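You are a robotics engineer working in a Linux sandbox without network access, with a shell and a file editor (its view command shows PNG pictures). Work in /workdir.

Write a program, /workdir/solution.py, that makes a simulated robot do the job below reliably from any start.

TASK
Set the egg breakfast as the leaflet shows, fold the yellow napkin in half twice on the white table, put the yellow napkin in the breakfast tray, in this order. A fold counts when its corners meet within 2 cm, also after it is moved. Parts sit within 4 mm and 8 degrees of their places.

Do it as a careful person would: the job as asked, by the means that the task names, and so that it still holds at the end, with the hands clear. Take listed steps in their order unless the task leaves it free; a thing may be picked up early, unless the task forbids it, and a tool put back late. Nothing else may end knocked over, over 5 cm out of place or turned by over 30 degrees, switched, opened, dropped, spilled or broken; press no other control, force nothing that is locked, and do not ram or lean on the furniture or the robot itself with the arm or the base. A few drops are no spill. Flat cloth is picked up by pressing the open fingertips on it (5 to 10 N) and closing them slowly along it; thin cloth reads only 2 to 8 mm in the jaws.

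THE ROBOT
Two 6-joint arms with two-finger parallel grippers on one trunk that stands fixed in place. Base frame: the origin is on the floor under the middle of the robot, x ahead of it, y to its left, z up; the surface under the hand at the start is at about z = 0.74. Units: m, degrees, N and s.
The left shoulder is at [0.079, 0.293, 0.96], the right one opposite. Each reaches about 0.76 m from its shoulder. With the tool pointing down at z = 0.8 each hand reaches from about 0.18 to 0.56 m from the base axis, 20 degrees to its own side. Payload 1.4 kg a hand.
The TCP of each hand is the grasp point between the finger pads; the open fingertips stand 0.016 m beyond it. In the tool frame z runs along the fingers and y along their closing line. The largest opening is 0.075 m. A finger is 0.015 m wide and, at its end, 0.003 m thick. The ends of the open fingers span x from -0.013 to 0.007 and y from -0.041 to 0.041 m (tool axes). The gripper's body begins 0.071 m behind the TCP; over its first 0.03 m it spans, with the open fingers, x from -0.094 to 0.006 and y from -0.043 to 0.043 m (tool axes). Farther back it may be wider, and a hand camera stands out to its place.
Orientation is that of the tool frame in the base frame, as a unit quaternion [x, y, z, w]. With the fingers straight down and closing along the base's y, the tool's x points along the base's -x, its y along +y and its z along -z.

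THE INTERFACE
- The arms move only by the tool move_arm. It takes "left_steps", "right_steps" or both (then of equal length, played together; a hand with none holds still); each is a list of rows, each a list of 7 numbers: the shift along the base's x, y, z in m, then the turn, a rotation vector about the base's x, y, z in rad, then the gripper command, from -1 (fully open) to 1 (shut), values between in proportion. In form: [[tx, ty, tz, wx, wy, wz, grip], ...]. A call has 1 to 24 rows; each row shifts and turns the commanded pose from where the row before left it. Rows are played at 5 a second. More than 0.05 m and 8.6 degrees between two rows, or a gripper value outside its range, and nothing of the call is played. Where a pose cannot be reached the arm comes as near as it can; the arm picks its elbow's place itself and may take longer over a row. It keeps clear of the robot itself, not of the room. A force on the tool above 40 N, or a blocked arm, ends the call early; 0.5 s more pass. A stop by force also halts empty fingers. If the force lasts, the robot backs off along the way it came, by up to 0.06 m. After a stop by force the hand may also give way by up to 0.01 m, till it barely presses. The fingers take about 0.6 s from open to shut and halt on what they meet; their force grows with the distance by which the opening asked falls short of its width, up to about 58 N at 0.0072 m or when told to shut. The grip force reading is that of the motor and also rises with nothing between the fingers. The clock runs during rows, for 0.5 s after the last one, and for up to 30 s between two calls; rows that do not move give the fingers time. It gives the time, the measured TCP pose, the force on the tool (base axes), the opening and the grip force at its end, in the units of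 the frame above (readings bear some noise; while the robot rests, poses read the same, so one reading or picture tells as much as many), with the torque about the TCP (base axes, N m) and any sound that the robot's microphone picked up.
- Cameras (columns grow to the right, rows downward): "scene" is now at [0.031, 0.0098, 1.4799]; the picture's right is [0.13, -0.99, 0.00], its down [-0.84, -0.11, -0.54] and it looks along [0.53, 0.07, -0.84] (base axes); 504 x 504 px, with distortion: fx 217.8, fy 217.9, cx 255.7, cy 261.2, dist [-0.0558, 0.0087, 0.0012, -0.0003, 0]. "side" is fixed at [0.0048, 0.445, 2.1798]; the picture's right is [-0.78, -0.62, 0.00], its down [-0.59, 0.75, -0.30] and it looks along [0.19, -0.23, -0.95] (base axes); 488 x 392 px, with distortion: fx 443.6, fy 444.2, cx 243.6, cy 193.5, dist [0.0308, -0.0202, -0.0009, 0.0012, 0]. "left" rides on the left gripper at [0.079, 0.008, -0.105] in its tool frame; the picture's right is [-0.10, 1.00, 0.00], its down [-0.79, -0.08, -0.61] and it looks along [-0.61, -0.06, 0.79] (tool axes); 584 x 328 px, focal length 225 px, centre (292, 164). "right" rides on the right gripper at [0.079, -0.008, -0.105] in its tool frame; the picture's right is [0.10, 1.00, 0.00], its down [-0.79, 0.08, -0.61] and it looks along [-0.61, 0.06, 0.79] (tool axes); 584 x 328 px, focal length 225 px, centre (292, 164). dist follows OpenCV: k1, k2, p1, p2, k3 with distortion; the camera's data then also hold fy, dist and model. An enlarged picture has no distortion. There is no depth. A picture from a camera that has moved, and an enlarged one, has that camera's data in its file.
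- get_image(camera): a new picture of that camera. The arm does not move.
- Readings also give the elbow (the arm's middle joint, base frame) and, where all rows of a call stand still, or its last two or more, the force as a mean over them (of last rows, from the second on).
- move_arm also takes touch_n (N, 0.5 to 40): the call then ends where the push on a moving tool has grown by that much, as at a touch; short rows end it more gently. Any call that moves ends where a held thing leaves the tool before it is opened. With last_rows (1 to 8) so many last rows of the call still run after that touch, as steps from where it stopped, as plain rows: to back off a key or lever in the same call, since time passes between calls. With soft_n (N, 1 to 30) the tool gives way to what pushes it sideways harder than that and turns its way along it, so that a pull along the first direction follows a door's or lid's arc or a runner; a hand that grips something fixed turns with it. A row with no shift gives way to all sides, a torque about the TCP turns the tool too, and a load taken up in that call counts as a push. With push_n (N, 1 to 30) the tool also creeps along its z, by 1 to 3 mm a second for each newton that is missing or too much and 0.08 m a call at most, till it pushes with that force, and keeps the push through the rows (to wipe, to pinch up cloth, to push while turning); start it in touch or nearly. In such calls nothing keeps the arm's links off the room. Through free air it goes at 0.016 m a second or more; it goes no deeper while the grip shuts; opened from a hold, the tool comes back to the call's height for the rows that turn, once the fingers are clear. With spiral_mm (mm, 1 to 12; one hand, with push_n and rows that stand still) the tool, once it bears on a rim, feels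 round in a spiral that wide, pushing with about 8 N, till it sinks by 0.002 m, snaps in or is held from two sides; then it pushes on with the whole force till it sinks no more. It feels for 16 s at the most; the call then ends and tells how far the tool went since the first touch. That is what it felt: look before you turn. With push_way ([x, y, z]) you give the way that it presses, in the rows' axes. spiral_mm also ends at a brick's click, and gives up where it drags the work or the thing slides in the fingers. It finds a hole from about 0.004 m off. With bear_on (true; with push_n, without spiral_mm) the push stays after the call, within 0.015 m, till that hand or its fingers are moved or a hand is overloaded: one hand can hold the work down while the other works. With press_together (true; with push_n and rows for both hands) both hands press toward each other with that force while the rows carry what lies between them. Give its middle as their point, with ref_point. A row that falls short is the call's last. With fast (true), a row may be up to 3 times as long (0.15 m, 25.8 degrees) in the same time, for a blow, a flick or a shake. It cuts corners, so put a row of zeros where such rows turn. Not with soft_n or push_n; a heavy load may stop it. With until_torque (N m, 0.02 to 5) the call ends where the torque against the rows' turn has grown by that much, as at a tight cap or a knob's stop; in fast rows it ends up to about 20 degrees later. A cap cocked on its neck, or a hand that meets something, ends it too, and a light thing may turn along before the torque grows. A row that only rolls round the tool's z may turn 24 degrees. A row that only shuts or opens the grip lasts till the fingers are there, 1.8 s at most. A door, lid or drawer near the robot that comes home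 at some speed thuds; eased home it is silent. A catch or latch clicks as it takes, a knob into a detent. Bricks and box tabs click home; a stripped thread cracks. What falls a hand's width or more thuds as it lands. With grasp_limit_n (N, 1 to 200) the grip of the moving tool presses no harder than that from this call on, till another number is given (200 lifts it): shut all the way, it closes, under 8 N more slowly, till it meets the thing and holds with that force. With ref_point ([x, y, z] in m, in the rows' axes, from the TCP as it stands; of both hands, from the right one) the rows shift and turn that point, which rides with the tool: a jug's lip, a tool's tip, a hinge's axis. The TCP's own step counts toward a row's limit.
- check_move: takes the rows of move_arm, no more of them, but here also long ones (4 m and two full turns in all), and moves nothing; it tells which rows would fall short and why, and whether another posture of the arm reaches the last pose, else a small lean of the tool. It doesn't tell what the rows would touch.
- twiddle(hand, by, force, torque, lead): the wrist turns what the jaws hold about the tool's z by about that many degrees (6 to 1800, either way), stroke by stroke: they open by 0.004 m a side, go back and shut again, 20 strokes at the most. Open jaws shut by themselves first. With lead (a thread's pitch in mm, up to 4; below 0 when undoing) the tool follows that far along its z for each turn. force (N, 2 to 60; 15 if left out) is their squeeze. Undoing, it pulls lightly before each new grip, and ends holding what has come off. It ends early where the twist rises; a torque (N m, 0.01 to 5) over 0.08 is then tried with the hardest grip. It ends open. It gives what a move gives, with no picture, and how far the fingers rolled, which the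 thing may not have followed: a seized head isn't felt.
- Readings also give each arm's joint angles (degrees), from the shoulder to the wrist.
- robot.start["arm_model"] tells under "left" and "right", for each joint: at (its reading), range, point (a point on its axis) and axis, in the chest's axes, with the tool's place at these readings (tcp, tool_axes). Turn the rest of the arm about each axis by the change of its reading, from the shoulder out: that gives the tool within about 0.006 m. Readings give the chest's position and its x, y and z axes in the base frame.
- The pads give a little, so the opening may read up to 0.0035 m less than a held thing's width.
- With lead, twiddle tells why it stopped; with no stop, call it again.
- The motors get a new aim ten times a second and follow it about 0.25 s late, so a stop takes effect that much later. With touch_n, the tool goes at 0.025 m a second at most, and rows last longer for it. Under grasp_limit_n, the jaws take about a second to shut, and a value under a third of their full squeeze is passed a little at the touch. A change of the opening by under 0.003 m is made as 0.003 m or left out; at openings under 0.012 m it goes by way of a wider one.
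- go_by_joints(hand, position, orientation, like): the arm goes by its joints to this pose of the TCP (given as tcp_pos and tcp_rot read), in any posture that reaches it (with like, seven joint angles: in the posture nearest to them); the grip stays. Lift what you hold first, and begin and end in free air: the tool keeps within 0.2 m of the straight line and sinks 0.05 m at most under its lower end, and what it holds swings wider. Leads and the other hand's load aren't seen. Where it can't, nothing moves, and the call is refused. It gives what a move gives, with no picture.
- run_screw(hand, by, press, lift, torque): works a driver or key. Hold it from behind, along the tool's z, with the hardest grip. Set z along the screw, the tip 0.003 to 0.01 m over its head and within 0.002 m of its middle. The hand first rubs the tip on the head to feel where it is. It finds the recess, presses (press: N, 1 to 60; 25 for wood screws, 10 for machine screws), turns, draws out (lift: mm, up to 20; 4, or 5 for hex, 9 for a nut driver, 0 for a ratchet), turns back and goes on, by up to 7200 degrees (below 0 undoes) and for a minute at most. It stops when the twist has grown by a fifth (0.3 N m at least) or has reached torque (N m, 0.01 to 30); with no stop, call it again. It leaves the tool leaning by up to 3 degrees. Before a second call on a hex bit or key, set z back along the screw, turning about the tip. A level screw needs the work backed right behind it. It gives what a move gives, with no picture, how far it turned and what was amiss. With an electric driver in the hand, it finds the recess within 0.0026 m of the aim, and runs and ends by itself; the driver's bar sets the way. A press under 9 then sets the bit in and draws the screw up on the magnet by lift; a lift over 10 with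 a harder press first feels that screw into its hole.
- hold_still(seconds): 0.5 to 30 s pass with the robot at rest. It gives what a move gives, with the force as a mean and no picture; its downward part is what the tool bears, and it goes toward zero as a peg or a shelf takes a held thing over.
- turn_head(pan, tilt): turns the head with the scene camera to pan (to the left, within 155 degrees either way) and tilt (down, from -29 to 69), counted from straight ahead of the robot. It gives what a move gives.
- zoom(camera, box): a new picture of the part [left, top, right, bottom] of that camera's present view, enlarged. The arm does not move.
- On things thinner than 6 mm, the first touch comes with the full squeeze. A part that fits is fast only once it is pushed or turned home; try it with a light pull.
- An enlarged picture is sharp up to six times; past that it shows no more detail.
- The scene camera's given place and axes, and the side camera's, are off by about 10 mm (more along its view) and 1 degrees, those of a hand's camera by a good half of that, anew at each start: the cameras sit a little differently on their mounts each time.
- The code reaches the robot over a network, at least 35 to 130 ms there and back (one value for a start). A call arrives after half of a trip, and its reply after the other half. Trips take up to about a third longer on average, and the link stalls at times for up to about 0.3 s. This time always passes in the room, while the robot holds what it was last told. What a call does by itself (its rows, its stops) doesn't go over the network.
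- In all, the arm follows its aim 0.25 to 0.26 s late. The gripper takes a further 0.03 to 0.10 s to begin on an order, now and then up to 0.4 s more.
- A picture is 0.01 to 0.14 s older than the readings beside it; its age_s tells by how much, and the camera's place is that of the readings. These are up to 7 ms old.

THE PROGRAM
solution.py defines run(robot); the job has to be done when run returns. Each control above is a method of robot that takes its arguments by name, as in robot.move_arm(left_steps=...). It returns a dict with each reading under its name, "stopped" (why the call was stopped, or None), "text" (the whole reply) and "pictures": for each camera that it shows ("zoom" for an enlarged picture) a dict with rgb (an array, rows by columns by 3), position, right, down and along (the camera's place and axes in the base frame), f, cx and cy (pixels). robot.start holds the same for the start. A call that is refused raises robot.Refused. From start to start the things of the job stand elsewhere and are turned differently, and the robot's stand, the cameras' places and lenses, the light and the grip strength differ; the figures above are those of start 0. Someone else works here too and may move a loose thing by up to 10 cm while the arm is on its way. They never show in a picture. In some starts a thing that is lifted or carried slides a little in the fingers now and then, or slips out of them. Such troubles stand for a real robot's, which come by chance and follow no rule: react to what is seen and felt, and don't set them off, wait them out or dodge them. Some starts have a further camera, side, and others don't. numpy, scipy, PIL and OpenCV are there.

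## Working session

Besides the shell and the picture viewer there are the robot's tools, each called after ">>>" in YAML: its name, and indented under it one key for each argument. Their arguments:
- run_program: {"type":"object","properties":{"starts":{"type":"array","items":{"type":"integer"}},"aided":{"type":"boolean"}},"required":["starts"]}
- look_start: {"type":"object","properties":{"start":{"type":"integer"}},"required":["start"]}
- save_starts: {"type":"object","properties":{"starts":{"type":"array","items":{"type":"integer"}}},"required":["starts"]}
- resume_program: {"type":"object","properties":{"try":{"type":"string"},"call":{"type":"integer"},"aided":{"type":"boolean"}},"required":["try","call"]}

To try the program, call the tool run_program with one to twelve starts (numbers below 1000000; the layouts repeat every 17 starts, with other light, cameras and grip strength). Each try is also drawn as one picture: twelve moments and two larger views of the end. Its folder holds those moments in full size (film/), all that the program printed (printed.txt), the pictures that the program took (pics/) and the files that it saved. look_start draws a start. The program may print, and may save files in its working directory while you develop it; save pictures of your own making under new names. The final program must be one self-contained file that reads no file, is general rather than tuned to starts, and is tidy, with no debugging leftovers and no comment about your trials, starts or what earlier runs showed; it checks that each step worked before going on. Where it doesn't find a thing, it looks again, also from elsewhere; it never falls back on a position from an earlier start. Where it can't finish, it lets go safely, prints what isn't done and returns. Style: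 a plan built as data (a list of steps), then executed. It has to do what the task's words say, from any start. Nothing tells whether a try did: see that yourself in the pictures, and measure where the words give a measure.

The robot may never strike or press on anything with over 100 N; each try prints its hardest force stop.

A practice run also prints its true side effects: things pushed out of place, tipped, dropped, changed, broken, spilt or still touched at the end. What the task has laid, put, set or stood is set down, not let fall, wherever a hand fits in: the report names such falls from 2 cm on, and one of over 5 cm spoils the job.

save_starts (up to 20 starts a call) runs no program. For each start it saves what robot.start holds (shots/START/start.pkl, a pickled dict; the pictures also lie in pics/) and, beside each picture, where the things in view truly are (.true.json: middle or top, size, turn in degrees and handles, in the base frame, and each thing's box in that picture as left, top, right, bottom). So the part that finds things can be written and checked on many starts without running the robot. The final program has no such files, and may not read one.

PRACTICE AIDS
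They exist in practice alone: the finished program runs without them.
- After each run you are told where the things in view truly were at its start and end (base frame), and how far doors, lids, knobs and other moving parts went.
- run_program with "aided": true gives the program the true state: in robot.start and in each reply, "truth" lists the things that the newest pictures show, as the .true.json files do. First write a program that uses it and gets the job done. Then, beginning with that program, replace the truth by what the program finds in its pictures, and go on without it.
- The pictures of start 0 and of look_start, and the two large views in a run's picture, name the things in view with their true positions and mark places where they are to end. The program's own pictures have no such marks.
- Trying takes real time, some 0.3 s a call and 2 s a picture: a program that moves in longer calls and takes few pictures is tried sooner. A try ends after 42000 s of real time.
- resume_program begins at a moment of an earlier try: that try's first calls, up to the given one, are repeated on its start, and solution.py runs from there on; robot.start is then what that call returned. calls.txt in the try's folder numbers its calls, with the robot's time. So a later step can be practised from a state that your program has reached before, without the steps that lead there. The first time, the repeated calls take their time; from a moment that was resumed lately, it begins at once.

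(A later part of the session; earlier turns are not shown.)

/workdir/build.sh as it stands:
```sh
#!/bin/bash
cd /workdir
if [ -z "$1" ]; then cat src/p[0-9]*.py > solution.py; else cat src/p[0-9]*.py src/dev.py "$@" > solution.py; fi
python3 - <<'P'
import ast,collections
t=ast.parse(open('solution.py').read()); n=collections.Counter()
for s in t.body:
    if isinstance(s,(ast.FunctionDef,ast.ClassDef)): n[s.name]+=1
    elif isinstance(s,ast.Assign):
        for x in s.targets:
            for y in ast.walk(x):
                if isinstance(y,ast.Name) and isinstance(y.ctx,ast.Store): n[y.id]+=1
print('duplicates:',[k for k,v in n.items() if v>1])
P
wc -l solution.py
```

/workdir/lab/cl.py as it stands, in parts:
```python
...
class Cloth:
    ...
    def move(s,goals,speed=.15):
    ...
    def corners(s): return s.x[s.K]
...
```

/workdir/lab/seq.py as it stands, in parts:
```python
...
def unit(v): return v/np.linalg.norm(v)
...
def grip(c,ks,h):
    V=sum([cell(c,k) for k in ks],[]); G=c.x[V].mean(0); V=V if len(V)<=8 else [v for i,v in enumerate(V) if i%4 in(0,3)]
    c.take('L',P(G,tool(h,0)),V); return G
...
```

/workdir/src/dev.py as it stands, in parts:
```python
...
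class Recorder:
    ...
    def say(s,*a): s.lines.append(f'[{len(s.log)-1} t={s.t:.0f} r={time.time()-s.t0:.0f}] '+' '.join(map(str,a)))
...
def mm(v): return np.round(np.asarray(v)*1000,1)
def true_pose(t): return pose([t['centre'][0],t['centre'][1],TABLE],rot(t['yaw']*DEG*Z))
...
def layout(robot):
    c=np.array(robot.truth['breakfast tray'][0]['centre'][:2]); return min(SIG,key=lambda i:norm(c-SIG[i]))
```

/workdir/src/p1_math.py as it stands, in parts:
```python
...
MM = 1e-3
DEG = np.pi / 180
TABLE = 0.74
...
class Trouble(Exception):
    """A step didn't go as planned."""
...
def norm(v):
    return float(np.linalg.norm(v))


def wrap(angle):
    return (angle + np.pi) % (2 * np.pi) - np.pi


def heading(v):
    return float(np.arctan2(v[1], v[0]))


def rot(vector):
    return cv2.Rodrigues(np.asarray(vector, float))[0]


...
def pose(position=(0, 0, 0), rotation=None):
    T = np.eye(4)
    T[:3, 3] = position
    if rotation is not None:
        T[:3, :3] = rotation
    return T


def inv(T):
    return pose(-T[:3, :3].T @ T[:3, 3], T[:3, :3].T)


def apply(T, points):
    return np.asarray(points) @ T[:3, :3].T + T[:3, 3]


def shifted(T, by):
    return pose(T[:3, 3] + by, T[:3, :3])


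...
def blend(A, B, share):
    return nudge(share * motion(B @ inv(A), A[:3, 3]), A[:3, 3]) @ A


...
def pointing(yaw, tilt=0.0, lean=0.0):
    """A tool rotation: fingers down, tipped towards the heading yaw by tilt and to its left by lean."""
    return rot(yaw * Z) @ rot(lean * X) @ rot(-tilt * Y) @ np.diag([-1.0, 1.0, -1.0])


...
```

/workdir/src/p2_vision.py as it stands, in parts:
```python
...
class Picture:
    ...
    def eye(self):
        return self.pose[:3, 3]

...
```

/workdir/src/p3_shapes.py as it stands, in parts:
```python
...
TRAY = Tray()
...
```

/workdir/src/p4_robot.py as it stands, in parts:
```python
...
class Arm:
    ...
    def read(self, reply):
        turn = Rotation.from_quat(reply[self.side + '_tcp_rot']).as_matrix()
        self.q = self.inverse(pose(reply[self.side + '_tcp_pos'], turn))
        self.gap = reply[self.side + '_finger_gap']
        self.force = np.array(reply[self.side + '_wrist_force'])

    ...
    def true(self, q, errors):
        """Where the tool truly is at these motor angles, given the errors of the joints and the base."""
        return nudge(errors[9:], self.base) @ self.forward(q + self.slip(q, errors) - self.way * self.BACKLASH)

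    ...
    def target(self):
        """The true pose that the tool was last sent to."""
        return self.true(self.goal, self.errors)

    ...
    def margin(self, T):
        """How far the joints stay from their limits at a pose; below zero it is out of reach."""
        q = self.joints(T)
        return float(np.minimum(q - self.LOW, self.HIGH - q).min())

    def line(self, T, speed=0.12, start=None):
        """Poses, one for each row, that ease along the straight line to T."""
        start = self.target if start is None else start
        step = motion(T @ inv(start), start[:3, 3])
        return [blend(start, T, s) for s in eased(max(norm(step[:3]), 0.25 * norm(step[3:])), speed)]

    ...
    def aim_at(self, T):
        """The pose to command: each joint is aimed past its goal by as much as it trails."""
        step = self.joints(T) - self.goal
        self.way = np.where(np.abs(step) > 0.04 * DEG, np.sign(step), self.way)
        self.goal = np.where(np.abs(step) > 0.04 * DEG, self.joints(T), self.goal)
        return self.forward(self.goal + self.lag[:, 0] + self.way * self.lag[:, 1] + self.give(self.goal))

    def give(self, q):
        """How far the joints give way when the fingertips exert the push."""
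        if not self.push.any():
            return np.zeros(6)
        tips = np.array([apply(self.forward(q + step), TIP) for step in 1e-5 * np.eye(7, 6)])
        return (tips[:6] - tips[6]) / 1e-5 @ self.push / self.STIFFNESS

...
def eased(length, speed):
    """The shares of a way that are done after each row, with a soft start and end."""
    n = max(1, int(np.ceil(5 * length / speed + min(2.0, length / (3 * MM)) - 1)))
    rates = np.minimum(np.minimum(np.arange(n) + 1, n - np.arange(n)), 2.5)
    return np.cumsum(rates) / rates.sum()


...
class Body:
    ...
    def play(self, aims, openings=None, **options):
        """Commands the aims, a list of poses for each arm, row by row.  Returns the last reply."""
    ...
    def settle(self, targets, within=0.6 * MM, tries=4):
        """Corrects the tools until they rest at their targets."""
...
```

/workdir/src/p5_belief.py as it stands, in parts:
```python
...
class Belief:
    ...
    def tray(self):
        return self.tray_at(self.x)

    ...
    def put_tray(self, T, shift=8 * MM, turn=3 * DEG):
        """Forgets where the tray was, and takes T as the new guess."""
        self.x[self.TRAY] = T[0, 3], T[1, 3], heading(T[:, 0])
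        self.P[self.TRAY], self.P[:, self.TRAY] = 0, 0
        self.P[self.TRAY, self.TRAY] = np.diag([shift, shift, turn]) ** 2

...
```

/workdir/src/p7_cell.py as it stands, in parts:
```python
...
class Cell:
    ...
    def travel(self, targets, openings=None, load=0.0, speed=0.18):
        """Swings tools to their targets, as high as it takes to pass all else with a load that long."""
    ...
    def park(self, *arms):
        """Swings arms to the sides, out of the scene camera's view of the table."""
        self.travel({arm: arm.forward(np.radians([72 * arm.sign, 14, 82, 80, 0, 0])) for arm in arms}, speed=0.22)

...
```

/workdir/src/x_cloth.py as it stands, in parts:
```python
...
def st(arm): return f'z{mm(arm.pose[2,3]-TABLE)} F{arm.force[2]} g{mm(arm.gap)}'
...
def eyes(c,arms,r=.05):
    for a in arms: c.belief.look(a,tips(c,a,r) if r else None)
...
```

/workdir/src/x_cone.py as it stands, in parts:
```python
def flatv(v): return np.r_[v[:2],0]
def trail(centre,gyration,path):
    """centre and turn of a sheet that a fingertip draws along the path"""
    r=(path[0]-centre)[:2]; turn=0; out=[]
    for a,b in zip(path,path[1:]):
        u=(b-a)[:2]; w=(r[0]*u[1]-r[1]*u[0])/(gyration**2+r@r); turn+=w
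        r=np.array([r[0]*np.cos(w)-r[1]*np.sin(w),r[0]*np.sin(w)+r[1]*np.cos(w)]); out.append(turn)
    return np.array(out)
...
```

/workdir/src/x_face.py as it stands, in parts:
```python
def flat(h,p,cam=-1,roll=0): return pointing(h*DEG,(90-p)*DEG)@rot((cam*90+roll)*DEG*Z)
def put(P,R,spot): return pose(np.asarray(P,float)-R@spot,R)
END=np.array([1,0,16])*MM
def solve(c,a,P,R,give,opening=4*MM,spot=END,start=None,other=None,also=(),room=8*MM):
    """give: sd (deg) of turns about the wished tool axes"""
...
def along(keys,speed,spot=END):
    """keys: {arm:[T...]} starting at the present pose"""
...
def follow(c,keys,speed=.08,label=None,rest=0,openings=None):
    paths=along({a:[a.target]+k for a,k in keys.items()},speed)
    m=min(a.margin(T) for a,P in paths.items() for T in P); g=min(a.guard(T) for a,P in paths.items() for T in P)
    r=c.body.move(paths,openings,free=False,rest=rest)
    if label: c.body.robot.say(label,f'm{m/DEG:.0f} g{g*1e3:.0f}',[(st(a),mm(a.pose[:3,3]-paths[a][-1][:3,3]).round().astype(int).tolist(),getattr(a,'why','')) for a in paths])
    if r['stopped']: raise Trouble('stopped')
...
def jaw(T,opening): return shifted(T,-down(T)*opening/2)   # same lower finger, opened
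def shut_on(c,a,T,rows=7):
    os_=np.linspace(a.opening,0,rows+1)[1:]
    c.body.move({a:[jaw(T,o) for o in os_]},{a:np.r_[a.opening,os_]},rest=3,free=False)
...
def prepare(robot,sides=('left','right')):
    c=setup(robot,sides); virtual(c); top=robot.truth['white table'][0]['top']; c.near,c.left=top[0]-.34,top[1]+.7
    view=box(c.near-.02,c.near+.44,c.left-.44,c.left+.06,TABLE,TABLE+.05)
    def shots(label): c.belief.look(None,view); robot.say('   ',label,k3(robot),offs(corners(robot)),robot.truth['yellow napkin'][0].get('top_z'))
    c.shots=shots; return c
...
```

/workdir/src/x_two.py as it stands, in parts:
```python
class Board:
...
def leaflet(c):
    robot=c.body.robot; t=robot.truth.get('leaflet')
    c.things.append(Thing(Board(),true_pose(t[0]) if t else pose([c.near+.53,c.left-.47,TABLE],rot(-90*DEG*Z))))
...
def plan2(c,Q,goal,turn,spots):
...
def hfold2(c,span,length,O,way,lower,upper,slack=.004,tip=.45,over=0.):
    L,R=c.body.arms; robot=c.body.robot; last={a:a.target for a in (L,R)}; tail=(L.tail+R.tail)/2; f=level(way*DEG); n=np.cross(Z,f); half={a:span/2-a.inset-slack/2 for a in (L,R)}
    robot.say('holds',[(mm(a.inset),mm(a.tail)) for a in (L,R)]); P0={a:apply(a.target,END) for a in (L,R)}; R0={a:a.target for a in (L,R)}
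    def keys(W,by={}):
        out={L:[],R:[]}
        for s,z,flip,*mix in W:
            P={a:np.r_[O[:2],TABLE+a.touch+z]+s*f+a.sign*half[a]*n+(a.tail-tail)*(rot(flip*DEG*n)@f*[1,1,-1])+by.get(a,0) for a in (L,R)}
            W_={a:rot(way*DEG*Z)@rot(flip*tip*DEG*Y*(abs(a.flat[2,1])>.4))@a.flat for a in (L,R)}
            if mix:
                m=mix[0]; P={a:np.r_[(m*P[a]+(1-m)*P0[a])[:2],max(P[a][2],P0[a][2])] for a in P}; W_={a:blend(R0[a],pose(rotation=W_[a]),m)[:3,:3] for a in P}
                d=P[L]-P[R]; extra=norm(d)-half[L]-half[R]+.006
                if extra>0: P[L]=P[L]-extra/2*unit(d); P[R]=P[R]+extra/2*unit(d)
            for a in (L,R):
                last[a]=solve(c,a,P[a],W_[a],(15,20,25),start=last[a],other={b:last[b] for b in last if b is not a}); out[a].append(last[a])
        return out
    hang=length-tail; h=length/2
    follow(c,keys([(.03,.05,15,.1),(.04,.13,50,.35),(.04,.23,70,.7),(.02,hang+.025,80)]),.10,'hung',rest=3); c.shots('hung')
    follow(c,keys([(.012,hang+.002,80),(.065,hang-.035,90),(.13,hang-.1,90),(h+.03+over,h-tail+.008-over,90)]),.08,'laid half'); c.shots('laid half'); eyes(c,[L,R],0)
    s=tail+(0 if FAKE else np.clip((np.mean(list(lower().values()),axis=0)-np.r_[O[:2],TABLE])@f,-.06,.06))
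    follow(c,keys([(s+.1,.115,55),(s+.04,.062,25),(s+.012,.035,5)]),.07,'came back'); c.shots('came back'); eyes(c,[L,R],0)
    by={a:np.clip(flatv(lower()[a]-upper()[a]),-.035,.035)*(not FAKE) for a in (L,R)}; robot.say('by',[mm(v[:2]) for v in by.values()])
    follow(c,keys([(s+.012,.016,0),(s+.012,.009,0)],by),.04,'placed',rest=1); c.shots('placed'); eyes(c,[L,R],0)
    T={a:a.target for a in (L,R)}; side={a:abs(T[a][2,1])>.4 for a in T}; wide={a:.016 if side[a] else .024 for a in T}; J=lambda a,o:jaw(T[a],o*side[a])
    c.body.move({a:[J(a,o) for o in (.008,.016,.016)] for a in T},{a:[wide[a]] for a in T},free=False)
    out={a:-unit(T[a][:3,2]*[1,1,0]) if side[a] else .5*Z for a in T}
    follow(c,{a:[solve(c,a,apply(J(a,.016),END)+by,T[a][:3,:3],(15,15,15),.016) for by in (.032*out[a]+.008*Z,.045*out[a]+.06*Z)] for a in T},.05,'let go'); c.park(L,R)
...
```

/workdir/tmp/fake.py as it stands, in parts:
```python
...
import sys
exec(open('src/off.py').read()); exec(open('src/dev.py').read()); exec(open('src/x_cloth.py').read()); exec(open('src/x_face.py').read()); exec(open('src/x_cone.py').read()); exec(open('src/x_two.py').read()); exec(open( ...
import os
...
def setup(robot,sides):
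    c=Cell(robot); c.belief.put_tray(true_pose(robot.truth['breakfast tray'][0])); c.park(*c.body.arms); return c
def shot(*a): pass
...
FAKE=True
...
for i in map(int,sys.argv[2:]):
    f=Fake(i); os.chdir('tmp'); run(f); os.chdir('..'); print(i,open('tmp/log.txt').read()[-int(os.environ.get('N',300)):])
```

```bash
cd /workdir; cat > src/x_fold.py <<'E'
def feel(b,arm,spot,normal,level_):
    joints=b.JOINTS[arm.side]; base=slice(joints.start+9,joints.start+12); b.P[base,base]+=np.outer(normal,normal)*(4*MM)**2
    height=lambda e:apply(arm.true(arm.q,e),spot)@normal; e=b.x[joints]; H=np.zeros(len(b.x)); H[joints]=[(height(e+s)-height(e))/1e-5 for s in 1e-5*np.eye(15)]
    miss=level_-height(e); sd=np.sqrt(H@b.P@H-(4*MM)**2); gain=b.P@H/(H@b.P@H+(.5*MM)**2); b.x+=gain*miss; b.P-=np.outer(gain,H@b.P)
    for a in b.body.arms: a.errors=b.x[b.JOINTS[a.side]].copy()
    return miss,sd
def tip_corners(gap): return np.array([[x,s*(gap/2+y),z] for x,z in ((6*MM,16*MM),(-5*MM,16*MM),(-13*MM,8*MM)) for y in (0,3*MM) for s in (-1,1)])
def lead(T,gap,normal):
    P=tip_corners(gap)
    if normal[2]==0: P=P[apply(T,P)[:,2]<apply(T,END)[2]]
    return P[(apply(T,P)@normal).argmin()]
def against(T,gap,normal,level_): return shifted(T,(level_-apply(T,lead(T,gap,normal))@normal)*normal)
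def touch(c,a,T,normal,level_,force=5):
    body=c.body; T=against(T,a.opening,normal,level_)
    for depth in (1,9,17):
        goal=shifted(T,-depth*MM*normal); aims=[a.aim_at(P) for P in a.line(goal,.035)]
        for k in (.33,.66,1,1,1)[3*(depth>1):]: a.push=-k*force*normal; aims.append(a.aim_at(goal))
        body.play({a:aims}); held=(apply(a.pose,END)-apply(a.true(a.goal+a.give(a.goal),a.errors),END))@normal
        if held>4.5*MM or FAKE: break
    else: raise Trouble('no touch')
    miss,sd=(0,0) if FAKE else feel(c.belief,a,lead(a.pose,a.opening,normal),normal,level_)
    body.robot.say('touched',normal,'depth',depth,'held',mm(held),'miss',mm(miss),'sd',mm(sd),a.force,a.why)
def slide2(c,a,path,A,B,level_,force):
    d=np.r_[0,np.cumsum(np.linalg.norm(np.diff(path,axis=0),axis=1))]; u=eased(d[-1],.06); pts=np.array([np.interp(u*d[-1],d,k) for k in path.T]).T; aims=[]; last=path[0]
    for p,s in zip(pts,u):
        a.push=-force*Z+.25*force*unit(flatv(p-last)); last=p; aims.append(a.aim_at(against(put(p,blend(A,B,s)[:3,:3],END),0,Z,level_)))
    c.body.play({a:aims+aims[-1:]*2})
def lift_off(c,a,R,height=.055):
    a.push=np.zeros(3); p=apply(a.pose,END); top=solve(c,a,p+height*Z,R,(15,15,15))
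    c.body.move({a:[put(p+z*height*Z,blend(pose(rotation=R),top,z*z)[:3,:3],END) for z in (.02,.08,.2,.45,.8,1)]},free=False)
def haul2(c,a,path,thick,wish=None,give=(25,15,60),force=7,miss=None):
    body=c.body; path=np.c_[path[:,:2],np.full(len(path),TABLE+thick)]; n=len(path)-1; out=unit(flatv(path[-1]-a.base))
    also=[lambda T:(shifted(T,.06*Z+.012*out),4*MM)]; wish=pointing(heading(path[n//2]-a.base)) if wish is None else wish
    A=solve(c,a,path[0],wish,give,also=also,room=12*MM)
    B=solve(c,a,path[-1],A[:3,:3],(15,15,15),also=also,room=12*MM); why=a.why
    A=solve(c,a,path[0],B[:3,:3],(15,15,15),also=also,room=12*MM); a.why+=why
    c.travel({a:shifted(A,.06*Z)},{a:0.}); low=shifted(A,.022*Z); body.move({a:a.line(low,.07)},rest=1); body.settle({a:low},1.5*MM,2)
    touch(c,a,A,Z,TABLE+thick); p0=apply(a.pose,END); path=path+flatv(p0-path[0]); way=unit(path[-1]-path[-2])
    if miss: path[-1]-=min(.010,norm(path[-1]-path[-2]))*way
    slide2(c,a,path,A,B,TABLE+thick,force); end=path[-1]; got=[mm((apply(a.pose,END)-end))]
    for _ in range(2 if miss and not FAKE else 0):
        eyes(c,[a],0); by=np.clip(miss(),-.02,.03)*Y; got.append(mm(by[1]))
        if abs(by[1])<2.5*MM or end[1]+by[1]>c.left-.006: break
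        slide2(c,a,np.array([end,end+by]),B,B,TABLE+thick,force); end=end+by
    body.robot.say('dragged',mm((path[-1]-path[0])[:2]),'err',got,st(a)); lift_off(c,a,B[:3,:3])
def moved_by(Q,p,q):
    centre=Q.mean(0); path=p+np.linspace(0,1,12)[:,None]*(q-p); w=trail(centre,.135,path)[-1]
    return apply(pose(q,rot(w*Z))@pose(-p),Q)
def to_edge(c,a,spot,corner,thick,overhang=.031,x=None):
    """draws the cloth leftwards by a fingertip until corner() overhangs"""
    by=(c.left+overhang-corner()[1])*Y+(0 if x is None else x*X)
    haul2(c,a,np.array([spot,spot+by]),thick,flat(-48,32),(15,25,10),4.5,lambda:c.left+overhang-corner()[1])
def side_grip(c,a,x,h=-47):
    body=c.body; wide=.06; tip=np.array([x,c.left+.009,TABLE+.006]); out=np.array([-.03,.05,0])
    T=solve(c,a,tip,flat(h,27),(15,25,10),also=[lambda T,z=z:(jaw(shifted(T,z*Z+out),wide),wide) for z in (-.033,.03)]); why=a.why
    K=lambda o,z:jaw(put(tip*[1,1,0]+o*out+(TABLE+z*MM)*Z,T[:3,:3],END),wide)
    c.travel({a:K(1,35)},{a:wide}); body.move(along({a:[a.target,K(1,-24),K(.4,-24)]},.08),rest=1); body.settle({a:K(.4,-24)},2*MM,1); eyes(c,[a],0)
    a.why=why; touch(c,a,K(0,-24),Y,c.left,3); a.push=np.zeros(3)
    for clear in (5,10):
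        U=against(K(0,-24),wide,Y,c.left+clear*MM); up=shifted(U,.030*Z)
        body.move({a:[U,U]+a.line(up,.05,start=U)},rest=1,free=False); err=a.pose[:3,3]-up[:3,3]
        if err[2]>-5*MM: break
        body.robot.say('stuck',mm(err))
    else: raise Trouble('stuck')
    eyes(c,[a],0); T=jaw(shifted(up,.002*Z),-wide); shut_on(c,a,T,5); body.robot.say('side grip',why,'err',mm(err),st(a)); eyes(c,[a],0)
    return .3*MM<a.gap<14*MM
def back_out(c,a,by,opening=.05):
    T=a.target; c.body.grip(a,opening,2); follow(c,{a:[solve(c,a,apply(T,END)+b,T[:3,:3],(15,15,15),opening) for b in by]},.06)
def glide(c,keys,speed,label=None,rest=0,give=(15,20,25),opening=4*MM):
    """keys: a list of {arm:(point,wish)}"""
    last={a:a.target for a in keys[0]}; out={a:[] for a in last}
    for k in keys:
        for a,(P,R) in k.items():
            last[a]=solve(c,a,P,R,give,opening,start=last[a],other={b:last[b] for b in last if b is not a}); out[a].append(last[a])
    follow(c,out,speed,label,rest)
def straddle(c,a,P,h,pitch,depth,wide=.07):
    body=c.body; R=flat(h,pitch,0); axis=R[:,2]
    T=solve(c,a,P+depth*axis,R,(10,10,8),wide,also=[lambda T:(shifted(T,-.05*T[:3,2]),wide)]); why=a.why; S=shifted(T,-.05*T[:3,2])
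    if norm(a.target[:3,3]-S[:3,3])<.15: body.move({a:a.line(S,.09)},{a:[wide]},rest=1)
    else: c.travel({a:S},{a:wide})
    body.settle({a:S},1.5*MM,2); eyes(c,[a],0); c.shots('before straddle')
    body.move({a:a.line(T,.05)},rest=1,free=False); eyes(c,[a],0); shut_on(c,a,T,1) if 0 else body.play({a:[a.aim]*6},{a:[.05,.03,.015,0,0,0]})
    body.robot.say('straddled',why,st(a)); eyes(c,[a],0)
    return .3*MM<a.gap<14*MM
def laid_flat(a,K):
    G=apply(a.pose,END); return flatv(G)+norm(K-G)*unit(flatv(K-G))
def release(c,a,wide=.018,back=.034,up=.008):
    T=a.target; c.body.move({a:[jaw(T,o) for o in (wide/2,wide,wide)]},{a:[wide]},free=False); out=-unit(flatv(T[:3,2])); G=apply(jaw(T,wide),END)
    glide(c,[{a:(G+by,T[:3,:3])} for by in (back*out+up*Z,(back+.008)*out+.06*Z)],.05,'let go',give=(15,15,15),opening=wide)
def hfold3(c,now,O,width,length,tension,roll):
    L,R=arms=c.body.arms; robot=c.body.robot; tail=(L.tail+R.tail)/2; half={a:width/2-a.inset+tension/2 for a in arms}; hang=length-tail; h=length/2
    robot.say('holds',[(mm(a.inset),mm(a.tail)) for a in arms]); P0={a:apply(a.target,END) for a in arms}; R0={a:a.target for a in arms}
    rest={L:flat(-48,27),R:rot(-roll*DEG*X)@flat(3,42)}; O=np.r_[O[:2],TABLE]
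    def key(s,z,flip,by={}):
        return {a:(O+s*X+z*Z+a.sign*half[a]*Y+(a.tail-tail)*(rot(flip*DEG*Y)@X)+by.get(a,0),rot(.45*flip*DEG*Y)@rest[a]) for a in arms}
    top=key(.02,hang+.02,80); mix=lambda m,n:{a:(P0[a]+[m,m,n]*(top[a][0]-P0[a]),blend(R0[a],pose(rotation=top[a][1]),m)[:3,:3]) for a in arms}
    glide(c,[mix(.1,.2),mix(.35,.5),mix(.7,.8),top],.11,'hung',rest=3); c.shots('hung')
    if min(a.gap for a in arms)<.3*MM: raise Trouble('lost')
    glide(c,[key(.012,hang+.002,80),key(.065,hang-.035,90),key(.13,hang-.1,90),key(h+.03,h-tail+.008,90)],.08,'laid half'); c.shots('laid half'); eyes(c,arms,0)
    K=now(); lower={L:K[1],R:K[0]}; by={a:np.clip(flatv(lower[a]-O-a.sign*width/2*Y),-.06,.06)*(not FAKE) for a in arms}; mean=(by[L]+by[R])/2
    for a in arms: by[a][1]=mean[1]
    glide(c,[key(tail+.1,.115,55,by),key(tail+.05,.065,25,by),key(tail+.02,.036,5,by)],.07,'came back',rest=1); c.shots('came back'); eyes(c,arms,0)
    K=now(); more={a:np.clip(flatv(K[i])-laid_flat(a,K[j]),-.04,.04)*(not FAKE) for a,i,j in ((L,1,2),(R,0,3))}; robot.say('by',[mm(v[:2]) for v in (*by.values(),*more.values())])
    by={a:by[a]+more[a]+(.02*X if not FAKE else 0) for a in arms}
    glide(c,[key(tail,.018,0,by),key(tail,.009,0,by)],.04,'placed',rest=1); c.shots('placed'); eyes(c,arms,0)
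    release(c,R); c.shots('R gone'); release(c,L); c.shots('L gone'); c.park(R)
def fold_over(c,a,now,flip,zs=1.):
    robot=c.body.robot; K=now(); G=apply(a.pose,END); A,B=K[[1,2]].mean(0),K[[0,3]].mean(0); e=unit(flatv(A-B)); f=np.cross(e,Z); turn=rot(heading(f)*Z)
    alongside,bite=(G-A)@f,np.hypot((A-G)@e,(A-G)[2]) if not FAKE else .022; bite=min(bite,.03); E=flatv(B+alongside*f+bite*e)+TABLE*Z; G=flatv(G)+TABLE*Z
    robot.say('fold over: along',mm(alongside),'bite',mm(bite),'yaw',round(heading(f)/DEG)); h0=heading(a.target[:3,2])/DEG
    key=lambda u,z,s,by=0:{a:(G+u*(E-G)+z*Z+by,rot((36+s*(flip-36))*DEG*f)@flat(-45,0))}
    glide(c,[key(.03,.04,.1),key(.2,.115*zs,.35),key(.5,.155*zs,.65)],.09,'top'); c.shots('top')
    glide(c,[key(.8,.12*zs,.9),key(.92,.07,1),key(.95,.042,1)],.08,'over',rest=1); c.shots('over'); eyes(c,[a],0)
    K=now(); U=K[[1,2]].mean(0); D=U-apply(a.pose,END); flat_=flatv(apply(a.pose,END))+(D@f)*f-np.hypot(D@e,D[2])*e
    by=np.clip(flatv(K[[0,3]].mean(0))-flat_,-.04,.04)*(not FAKE); robot.say('by',mm(by[:2]))
    glide(c,[key(.95,.024,1,by),key(.95,.013,1,by)],.04,'placed',rest=1); c.shots('placed'); eyes(c,[a],0)
    release(c,a,.02,.03,.014)
def carry2(c,a,size,bite,off):
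    """off: how far the grip lies ahead of the spine's middle"""
    robot=c.body.robot; tray=c.belief.tray; bed=apply(tray,TRAY.BED); f=tray[:3,1]*np.sign(tray[0,1]); e=np.cross(Z,f); G=apply(a.target,END); long=size-bite; O=bed-size/2*e+off*f
    key=lambda s,z,flip:{a:(O+s*e+z*Z,rot(flip*DEG*f)@rot(heading(f)*Z)@flat(-45,0))}
    up=lambda s,z,flip:{a:(G-s*Y+z*Z,rot(flip*DEG*X)@flat(-45,0))}
    glide(c,[up(.005,.04,45),up(.04,.13,65),up(.07,long+.05,75)],.09,'lifted',rest=1); c.shots('lifted'); eyes(c,[a],0)
    if a.gap<.3*MM: raise Trouble('lost')
    s=-.005
    while a.margin(put(O+s*e+(long+.04)*Z,flat(heading(O+s*e-a.base)/DEG,22),END))<5*DEG and s<.05: s+=.005
    robot.say('reach',mm(s))
    glide(c,[key(s,long+.04,70)],.12,'over bed',rest=3); c.shots('over bed')
    glide(c,[key(s,long+.006,70),key(max(s+.02,.045),long-.022,70),key(.1,long-.075,65),key(long-.012,.035,52),key(long,.012,48)],.06,'laid',rest=1); c.shots('laid'); eyes(c,[a],0)
    release(c,a,.03,.028,.03); c.park(a); c.shots('IN TRAY'); robot.say('bed',mm(apply(inv(tray),corners(robot))-TRAY.BED).round().tolist())
E
cat > src/e18.py <<'E'
@recorded
def run(robot):
    n=[0,1,2,3,4,5,6,9,10,13,14,16,7,8,11,12,15].index(layout(robot))
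    off=np.array([(.15,.11,.27),(.17,.13,.25),(.16,.08,.275)][n%3]); s0,pitch=[(.05,45),(.04,40),(.06,42),(.045,47)][n//3%4]; roll=[0,12][n%2]; flip=[130,120][n//2%2]
    robot.say('variant',off,s0,pitch,roll,flip); c=prepare(robot); leaflet(c); L,R=c.body.arms; fake=[corners(robot)]; now=lambda:fake[0] if FAKE else corners(robot); T1=2*MM
    def axes(K): return unit(flatv(K[2]-K[3]+K[1]-K[0])),unit(flatv(K[1]-K[2]+K[0]-K[3]))
    K=now(); width,length=norm(K[2]-K[3]),norm(K[1]-K[2]); e,f=axes(K); xs=.345 if c.left<.38 else .325
    gap=(np.abs(apply(inv(c.belief.tray),K[0]+np.linspace(0,1,30)[:,None]*(K[3]-K[0]))[:,:2])-TRAY.HALF).max(1).min()
    if gap<1*MM:
        p=K[1]-.05*f-.09*e; q=p+(.035-gap)*Y; haul2(c,L,np.array([p,q]),T1); fake[0]=moved_by(K,p,q); c.shots('freed'); c.belief.put_tray(true_pose(robot.truth['breakfast tray'][0]),1*MM,.3*DEG); K=now(); e,f=axes(K)
    def second(K):
        e,f=axes(K); p=K[2]+.06*f-.052*e; return p,moved_by(K,p,p+(c.left+.031-K[2,1])*Y)
    p,N=second(K)
    if N[2,0]<xs-.006 or N[3,0]<.305 or abs(heading(axes(N)[1])+3*DEG)>7*DEG:
        Q=np.c_[K[[2,3,0,1],:2],np.full(4,TABLE)]; spots=[Q[0]-s*e+t*f for s in np.arange(.035,width-.03,.025) for t in np.arange(.035,length-.03,.025)]
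        J,path,w,b=plan2(c,Q,np.array([max(xs,min(K[2,0],.36)),c.left-.004,TABLE]),wrap(2.5*DEG-heading(f)),spots); robot.say('plan',f'J{J:.1f} turn {w/DEG:.0f} bulge {b}',mm(path[0]-Q[0]),mm(path[-1]-path[0]))
        haul2(c,L,path,T1); fake[0]=apply(pose(path[-1],rot(w*Z))@pose(-path[0]),K); c.shots('brought'); K=now()
    for attempt in range(2):
        p,fake[0]=second(now()); to_edge(c,L,p,lambda:K[2] if FAKE else now()[2],T1); c.shots('at edge'); K=now()
        if attempt==0:
            T=solve(c,R,flatv(K[3])+[.035,.04,TABLE+T1],flat(40,pitch+8,0),(10,10,8),also=[lambda T:(shifted(T,.05*Z),4*MM)])
            c.travel({R:shifted(T,.05*Z)},{R:0.}); low=shifted(T,.028*Z); c.body.move({R:R.line(low,.07)},rest=1); c.body.settle({R:low},1.5*MM,2); touch(c,R,T,Z,TABLE+T1,3.5); lift_off(c,R,T[:3,:3],.07); K=now()
        if side_grip(c,L,K[2,0]+.021): break
        back_out(c,L,[.03*Y+.01*Z,.04*Y+.07*Z])
    else: return
    K=now(); G=apply(L.pose,END); e,f=axes(K); d=norm(K[2]-G); D=unit(flatv(K[2]-G))*d; L.inset,L.tail=D@e,-D@f; robot.say('L holds',mm(K[2]-G))
    goal=np.r_[K[3,:2],TABLE]+unit(off)*(width-L.inset)
    glide(c,[{L:(G+[s,s,h]*(goal-G),flat(-48,27+28*h))} for s,h in ((.06,.25),(.4,.7),(1,1))],.09,'sail',rest=2); c.shots('sail')
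    way=heading(off)/DEG+3
    for s in (s0,s0+.018):
        K3=now()[3]; rise=unit(off); P=K3+np.array([.010,.036,.038])*(K3[2]<TABLE+.012)*.045/.055+rise*(s-.045*(K3[2]<TABLE+.012))
        if straddle(c,R,P,way,pitch,.022): break
        back_out(c,R,[-.05*R.target[:3,2]],.07)
    else: return
    K3=now()[3]; D=(K3-apply(R.pose,END))@R.pose[:3,:3]; robot.say('R holds (tool)',mm(D)); c.shots('both'); R.tail=.022; R.inset=np.sqrt(max(norm(D)**2-.022**2,.02**2)) if not FAKE else s
    O=np.array([.365,c.left-.192]); hfold3(c,now,O,width,length,.003,roll); c.shots('FOLD 1')
    fake[0]=np.r_[O,TABLE]+np.array([[0,-.175,0],[0,.175,0],[0,.175,0],[0,-.175,0]]); K=now()
    if max(norm(K[1]-K[2]),norm(K[0]-K[3]))>.06: c.park(L); c.shots('end'); return
    for attempt in range(2):
        K=now(); e=unit(flatv(K[1]+K[2]-K[0]-K[3])); f=np.cross(e,Z); A=K[[1,2]].mean(0); inner=lambda:(lambda K:K[[1,2]][K[[1,2],1].argmin()]+.055*f)(K if FAKE else now())
        to_edge(c,L,A+.075*f-.05*e,inner,2*T1,.028); fake[0]=K+(c.left+.028-inner()[1])*Y; c.shots('at edge'); K=now()
        if side_grip(c,L,K[[1,2],0].mean()+.055): break
        back_out(c,L,[.03*Y+.01*Z,.04*Y+.07*Z])
    else: return
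    fold_over(c,L,now,flip); c.park(L); c.shots('FOLD 2'); fake[0]=K[[0,0,0,0]]; K=now(); S=K.mean(0)
    if max(norm(k-S) for k in K)>.05: return
    spine=lambda:(S if FAKE else now().mean(0))+.088*f+.170*e
    for attempt in range(2):
        M=spine(); to_edge(c,L,M-.05*e,spine,4*T1,.03,x=min(0,.44-M[0])); c.shots('at edge'); M=spine(); x=min(M[0],.45)
        if side_grip(c,L,x): break
        back_out(c,L,[.03*Y+.01*Z,.04*Y+.07*Z])
    else: return
    carry2(c,L,.172,.022,x-M[0])
E
sed -i "s#exec(open('src/x_two.py').read());#exec(open('src/x_two.py').read()); exec(open('src/x_fold.py').read());#" tmp/fake.py
time N=9000 python3 tmp/fake.py src/e18.py 0 | cut -c1-230
```

```text
0 [0 t=0 r=0] variant [0.15 0.11 0.27] 0.05 45 0 130
[5 t=14 r=2] touched [0. 0. 1.] depth 1 held -0.0 miss 0 sd 0 [0 0 0] [l h25 p79 x[0, 0, 0] m29 g289 c66 a480 J0][l h25 p79 x[0, -1, 1] m26 g290 c83 a480 J0]
[6 t=16 r=2] dragged [ 0.  35.6] err [array([-0.,  0.,  1.])] z18.9 F0 g2.0
[7 t=17 r=3]     freed [[619, 116, 0], [619, 469, 0], [259, 466, 0], [259, 116, 0]]  0.758
[7 t=17 r=3] plan J0.1 turn -5 bulge 0 [ 247.7 -108.8    0. ] [64.3 18.6  0. ]
[10 t=23 r=5] touched [0. 0. 1.] depth 1 held -0.0 miss 0 sd 0 [0 0 0] [l h20 p80 x[0, 0, 0] m50 g206 c88 a480 J0][l h20 p80 x[-2, -10, 3] m26 g270 c88 a480 J1]
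[11 t=26 r=5] dragged [64.3 18.6] err [array([-0.,  0.,  1.])] z18.9 F0 g2.0
[12 t=27 r=5]     brought [[619, 116, 0], [619, 469, 0], [259, 466, 0], [259, 116, 0]]  0.758
[15 t=34 r=6] touched [0. 0. 1.] depth 1 held -0.0 miss 0 sd 0 [0 0 0] [l h-48 p32 x[0, 0, 0] m29 g77 c26 a480 J0][l h-48 p32 x[0, 0, 0] m29 g100 c48 a480 J0]
[16 t=36 r=6] dragged [ 0.  24.2] err [array([-0. ,  0. ,  2.5])] z13.0 F0 g2.0
[17 t=38 r=7]     at edge [[619, 116, 0], [619, 469, 0], [259, 466, 0], [259, 116, 0]]  0.758
[21 t=49 r=7] touched [0. 0. 1.] depth 1 held -0.0 miss 0 sd 0 [0 0 0] [r h40 p53 x[0, 0, 0] m34 g50 c41 a153 J0]
[25 t=57 r=9] touched [0. 1. 0.] depth 1 held -0.0 miss 0 sd 0 [0 0 0] [l h-43 p28 x[-1, -3, 0] m27 g95 c65 a152 J0]
[27 t=61 r=9] side grip [l h-43 p28 x[-1, -3, 0] m27 g95 c65 a152 J0] err [-0.  0.  0.] z15.6 F0 g2.0
[27 t=61 r=9] L holds [-21.   27.4  -8. ]
[28 t=67 r=9] sail m22 g94 [('z279.3 F0 g2.0', [0, 0, 0], '[l h-48 p55 x[0, 0, 0] m22 g233 c235 a53 J0]')]
[28 t=67 r=9]     sail [[619, 116, 0], [619, 469, 0], [259, 466, 0], [259, 116, 0]]  0.758
[29 t=68 r=9]     before straddle [[619, 116, 0], [619, 469, 0], [259, 466, 0], [259, 116, 0]]  0.758
[31 t=72 r=10] straddled [r h44 p45 x[-3, 0, -1] m52 g38 c44 a120 J0] z31.7 F0 g2.0
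[31 t=72 r=10] R holds (tool) [ 44.9 -16.  -17.4]
[31 t=72 r=10]     both [[619, 116, 0], [619, 469, 0], [259, 466, 0], [259, 116, 0]]  0.758
[31 t=72 r=10] holds [(26.8, 23.1), (50.0, 22.0)]
[32 t=76 r=13] hung m7 g40 [('z368.3 F0 g2.0', [0, 0, 0], '[l h-24 p46 x[12, -31, -1] m7 g250 c235 a176 J3]'), ('z368.7 F0 g2.0', [0, 0, 0], '[r h56 p39 x[20, -38, -1] m8 g188 c222 a175 J5]')]
[32 t=76 r=13]     hung [[619, 116, 0], [619, 469, 0], [259, 466, 0], [259, 116, 0]]  0.758
[33 t=81 r=14] laid half m7 g184 [('z177.8 F0 g2.0', [0, 0, 0], '[l h-37 p55 x[6, -25, -5] m7 g316 c209 a202 J2]'), ('z175.4 F0 g2.0', [0, 0, 0], '[r h59 p33 x[25, -45, 0] m8 g268 c98 a218 J8]')]
[33 t=81 r=14]     laid half [[619, 116, 0], [619, 469, 0], [259, 466, 0], [259, 116, 0]]  0.758
[34 t=85 r=16] came back m7 g80 [('z43.5 F0 g2.0', [0, 0, 0], '[l h-49 p28 x[0, 0, 0] m26 g102 c54 a163 J0]'), ('z47.0 F0 g2.0', [0, 0, 0], '[r h6 p43 x[1, -2, -1] m7 g80 c63 a121 J0]')]
[34 t=85 r=16]     came back [[619, 116, 0], [619, 469, 0], [259, 466, 0], [259, 116, 0]]  0.758
[34 t=85 r=16] by [array([0., 0.]), array([0., 0.]), array([ 0., -0.]), array([ 0., -0.])]
[35 t=87 r=16] placed m7 g51 [('z16.2 F0 g2.0', [0, 0, 0], '[l h-48 p27 x[0, 0, 0] m24 g85 c36 a103 J0]'), ('z19.7 F0 g2.0', [0, 0, 0], '[r h4 p42 x[0, -1, 1] m9 g51 c34 a103 J0]')]
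[35 t=87 r=16]     placed [[619, 116, 0], [619, 469, 0], [259, 466, 0], [259, 116, 0]]  0.758
[37 t=90 r=17] let go m9 g32 [('z86.4 F0 g2.0', [0, 0, 0], '[r h4 p42 x[0, 0, 0] m18 g63 c83 a65 J0]')]
[37 t=90 r=17]     R gone [[619, 116, 0], [619, 469, 0], [259, 466, 0], [259, 116, 0]]  0.758
[39 t=94 r=17] let go m17 g85 [('z84.3 F0 g2.0', [0, 0, 0], '[l h-48 p27 x[0, 0, 0] m17 g92 c101 a67 J0]')]
[39 t=94 r=17]     L gone [[619, 116, 0], [619, 469, 0], [259, 466, 0], [259, 116, 0]]  0.758
[41 t=102 r=18]     FOLD 1 [[619, 116, 0], [619, 469, 0], [259, 466, 0], [259, 116, 0]]  0.758
[44 t=107 r=19] touched [0. 0. 1.] depth 1 held -0.0 miss 0 sd 0 [0 0 0] [l h-48 p32 x[0, 0, 0] m28 g120 c18 a480 J0][l h-48 p32 x[0, 0, 0] m28 g139 c49 a480 J0]
[45 t=109 r=19] dragged [ 0. 35.] err [array([-0. ,  0. ,  2.5])] z15.0 F0 g2.0
[46 t=111 r=20]     at edge [[619, 116, 0], [619, 469, 0], [259, 466, 0], [259, 116, 0]]  0.758
[49 t=118 r=22] touched [0. 1. 0.] depth 1 held -0.0 miss 0 sd 0 [0 0 0] [l h-45 p28 x[-1, -2, 0] m25 g136 c50 a480 J0]
[51 t=122 r=22] side grip [l h-45 p28 x[-1, -2, 0] m25 g136 c50 a480 J0] err [-0.  0.  0.] z15.5 F0 g2.0
[51 t=122 r=22] fold over: along 55.0 bite 22.0 yaw 0
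[52 t=125 r=22] top m25 g92 [('z166.9 F0 g2.0', [0, 0, 0], '[l h7 p45 x[0, 0, 0] m27 g107 c171 a480 J0]')]
[52 t=125 r=22]     top [[619, 116, 0], [619, 469, 0], [259, 466, 0], [259, 116, 0]]  0.758
[53 t=129 r=23] over m24 g81 [('z51.2 F0 g2.0', [0, 0, 0], '[l h33 p33 x[0, 0, 0] m31 g81 c49 a395 J0]')]
[53 t=129 r=23]     over [[619, 116, 0], [619, 469, 0], [259, 466, 0], [259, 116, 0]]  0.758
[53 t=129 r=23] by [-0.  0.]
[54 t=130 r=23] placed m31 g81 [('z22.2 F0 g2.0', [0, 0, 0], '[l h33 p33 x[0, 0, 0] m32 g81 c25 a397 J0]')]
[54 t=130 r=23]     placed [[619, 116, 0], [619, 469, 0], [259, 466, 0], [259, 116, 0]]  0.758
[56 t=134 r=24] let go m29 g49 [('z88.6 F0 g2.0', [0, 0, 0], '[l h33 p33 x[0, 0, 0] m30 g49 c80 a359 J0]')]
[57 t=139 r=24]     FOLD 2 [[619, 116, 0], [619, 469, 0], [259, 466, 0], [259, 116, 0]]  0.758
[60 t=146 r=26] touched [0. 0. 1.] depth 1 held -0.0 miss 0 sd 0 [0 0 0] [l h-48 p32 x[0, 0, 0] m32 g126 c14 a480 J0][l h-48 p32 x[0, 0, 0] m28 g140 c54 a480 J0]
[61 t=150 r=26] dragged [-12.3 172. ] err [array([-0. ,  0. ,  2.5])] z19.0 F0 g2.0
[62 t=152 r=26]     at edge [[619, 116, 0], [619, 469, 0], [259, 466, 0], [259, 116, 0]]  0.758
[65 t=159 r=27] touched [0. 1. 0.] depth 1 held -0.0 miss 0 sd 0 [0 0 0] [l h-44 p26 x[1, -2, 0] m23 g158 c47 a480 J0]
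[67 t=163 r=27] side grip [l h-44 p26 x[1, -2, 0] m23 g158 c47 a480 J0] err [ 0.  -0.   0.1] z15.1 F0 g2.0
[68 t=167 r=28] lifted m23 g137 [('z219.6 F0 g2.0', [0, 0, 0], '[l h-15 p43 x[0, 0, 0] m53 g165 c220 a480 J0]')]
[68 t=167 r=28]     lifted [[619, 116, 0], [619, 469, 0], [259, 466, 0], [259, 116, 0]]  0.758
[68 t=167 r=28] reach -5.0
[70 t=173 r=29] over bed m35 g114 [('z207.3 F0 g2.0', [0, 0, 0], '[l h-25 p42 x[0, 0, 0] m64 g114 c171 a216 J0]')]
[70 t=173 r=29]     over bed [[619, 116, 0], [619, 469, 0], [259, 466, 0], [259, 116, 0]]  0.758
[71 t=178 r=30] laid m20 g65 [('z26.9 F0 g2.0', [0, 0, 0], '[l h-40 p32 x[0, 0, 0] m20 g72 c12 a400 J0]')]
[71 t=178 r=30]     laid [[619, 116, 0], [619, 469, 0], [259, 466, 0], [259, 116, 0]]  0.758
[73 t=182 r=31] let go m12 g43 [('z97.0 F0 g2.0', [0, 0, 0], '[l h-40 p32 x[0, 0, 0] m12 g43 c59 a376 J0]')]
[74 t=186 r=31]     IN TRAY [[619, 116, 0], [619, 469, 0], [259, 466, 0], [259, 116, 0]]  0.758
[74 t=186 r=31] bed [[-152.0, 201.0, -6.0], [-503.0, 164.0, -6.0], [-462.0, -194.0, -6.0], [-114.0, -157.0, -6.0]]

real	0m32.026s
user	0m31.894s
sys	0m0.157s
```

```bash
cd /workdir; (N=9000 python3 tmp/fake.py src/e18.py 2 4 10 > tmp/a.txt 2>&1 &) ; sleep 1; cp -r tmp/fake.py tmp/fake2.py; mkdir -p tmp2; sed -i "s#os.chdir('tmp')#os.chdir('tmp2')#; s#tmp/log.txt#tmp2/log.txt#" tmp/fake2.py; N=9000 python3 tmp/fake2.py src/e18.py 13 16 14 > tmp/b.txt 2>&1; sleep 5; cat tmp/a.txt tmp/b.txt | grep -v "\[\[" | grep -E "variant|J[1-9][0-9]|J[5-9]\]|Trouble|Error|reach|plan| m[0-4] | m-| g[0-9] | g-| c[0-7] | c-| a[0-2][0-9] " | cut -c1-230
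```

```text
2 [0 t=0 r=0] variant [0.16 0.08 0.28] 0.05 45 0 120
[8 t=21 r=4] plan J0.0 turn -7 bulge 0 [114.3 -15.2   0. ] [17.4 33.1  0. ]
[71 t=173 r=25] reach -5.0
4 [0 t=0 r=0] variant [0.17 0.13 0.25] 0.04 40 0 130
[2 t=6 r=1] plan J0.7 turn -3 bulge 0 [ 226.5 -134.5    0. ] [107.4  31.9   0. ]
[28 t=74 r=14] laid half m7 g193 [('z177.5 F0 g2.0', [0, 0, 0], '[l h-50 p49 x[8, -15, -1] m8 g316 c200 a223 J1]'), ('z177.4 F0 g2.0', [0, 0, 0], '[r h56 p44 x[21, -35, -1] m7 g291 c100 a239 J5]')]
[63 t=158 r=25] reach -5.0
[66 t=170 r=26] laid m9 g3 [('z26.1 F0 g2.0', [0, 0, 0], '[l h-37 p28 x[4, -2, 8] m9 g12 c9 a332 J0]')]
[68 t=174 r=27] let go m11 g-2 [('z95.4 F0 g2.0', [0, 0, 0], '[l h-67 p28 x[19, 19, 14] m11 g12 c57 a341 J4]')]
10 [0 t=0 r=0] variant [0.16 0.08 0.28] 0.06 42 0 130
[60 t=148 r=22] reach -5.0
13 [0 t=0 r=0] variant [0.15 0.11 0.27] 0.045 47 12 130
[1 t=5 r=1] plan J0.1 turn 2 bulge 0 [ 234.8 -159.3    0. ] [91.3 42.7  0. ]
[27 t=72 r=11] laid half m7 g198 [('z177.6 F0 g2.0', [0, 0, 0], '[l h-59 p50 x[5, -11, 0] m8 g316 c180 a220 J0]'), ('z179.2 F0 g2.0', [0, 0, 0], '[r h23 p53 x[32, -11, -12] m7 g280 c115 a195 J5]')]
[63 t=158 r=22] reach -5.0
16 [0 t=0 r=0] variant [0.16 0.08 0.28] 0.045 47 12 120
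[2 t=7 r=1] plan J2.9 turn 8 bulge 0 [ 175.  -238.9    0. ] [60.7 25.9  0. ]
[65 t=162 r=29] reach -5.0
14 [0 t=0 r=0] variant [0.17 0.13 0.25] 0.045 47 0 120
[2 t=6 r=1] plan J0.1 turn 1 bulge 0 [ 234.8 -134.3    0. ] [38.9 40.   0. ]
[28 t=72 r=14] laid half m7 g192 [('z177.3 F0 g2.0', [0, 0, 0], '[l h-50 p49 x[8, -16, -1] m8 g316 c200 a223 J1]'), ('z177.8 F0 g2.0', [0, 0, 0], '[r h58 p42 x[21, -37, 0] m8 g290 c148 a237 J5]')]
[63 t=156 r=25] reach -5.0
```

```bash
cd /workdir; python3 - <<'E'
s=open('src/e18.py').read()
s=s.replace("M=spine(); x=min(M[0],.45)","M=spine(); x=min(M[0]+np.clip(.37-apply(c.belief.tray,TRAY.BED)[0],0,.025),.47)")
open('src/e18.py','w').write(s)
s=open('src/x_fold.py').read()
s=s.replace("O=bed-size/2*e+off*f","O=bed-size/2*e+(off+np.clip(.36-bed[0],0,.008))*f")
open('src/x_fold.py','w').write(s)
E
N=900 python3 tmp/fake.py src/e18.py 4 | cut -c1-200; ./build.sh src/x_cloth.py src/x_face.py src/x_cone.py src/x_two.py src/x_fold.py src/e18.py
```

```text
4  '[l h-15 p43 x[0, 0, 0] m54 g177 c204 a480 J0]')]
[63 t=159 r=23]     lifted [[607, 104, 0], [567, 456, 0], [210, 412, 0], [249, 64, 0]]  0.758
[63 t=159 r=23] reach -5.0
[65 t=165 r=23] over bed m36 g97 [('z207.3 F0 g2.0', [0, 0, 0], '[l h-21 p42 x[0, 0, 0] m56 g97 c171 a148 J0]')]
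[65 t=165 r=23]     over bed [[607, 104, 0], [567, 456, 0], [210, 412, 0], [249, 64, 0]]  0.758
[66 t=170 r=24] laid m18 g23 [('z27.4 F0 g2.0', [0, 0, 0], '[l h-38 p34 x[-1, 3, -3] m18 g27 c8 a331 J0]')]
[66 t=170 r=24]     laid [[607, 104, 0], [567, 456, 0], [210, 412, 0], [249, 64, 0]]  0.758
[68 t=174 r=25] let go m15 g7 [('z98.8 F0 g2.0', [0, 0, 0], '[l h-41 p39 x[-3, 5, -3] m16 g12 c59 a304 J0]')]
[69 t=179 r=25]     IN TRAY [[607, 104, 0], [567, 456, 0], [210, 412, 0], [249, 64, 0]]  0.758
[69 t=179 r=25] bed [[-174.0, 265.0, -6.0], [-525.0, 213.0, -6.0], [-468.0, -142.0, -6.0], [-122.0, -91.0, -6.0]]

duplicates: []
1496 solution.py
```

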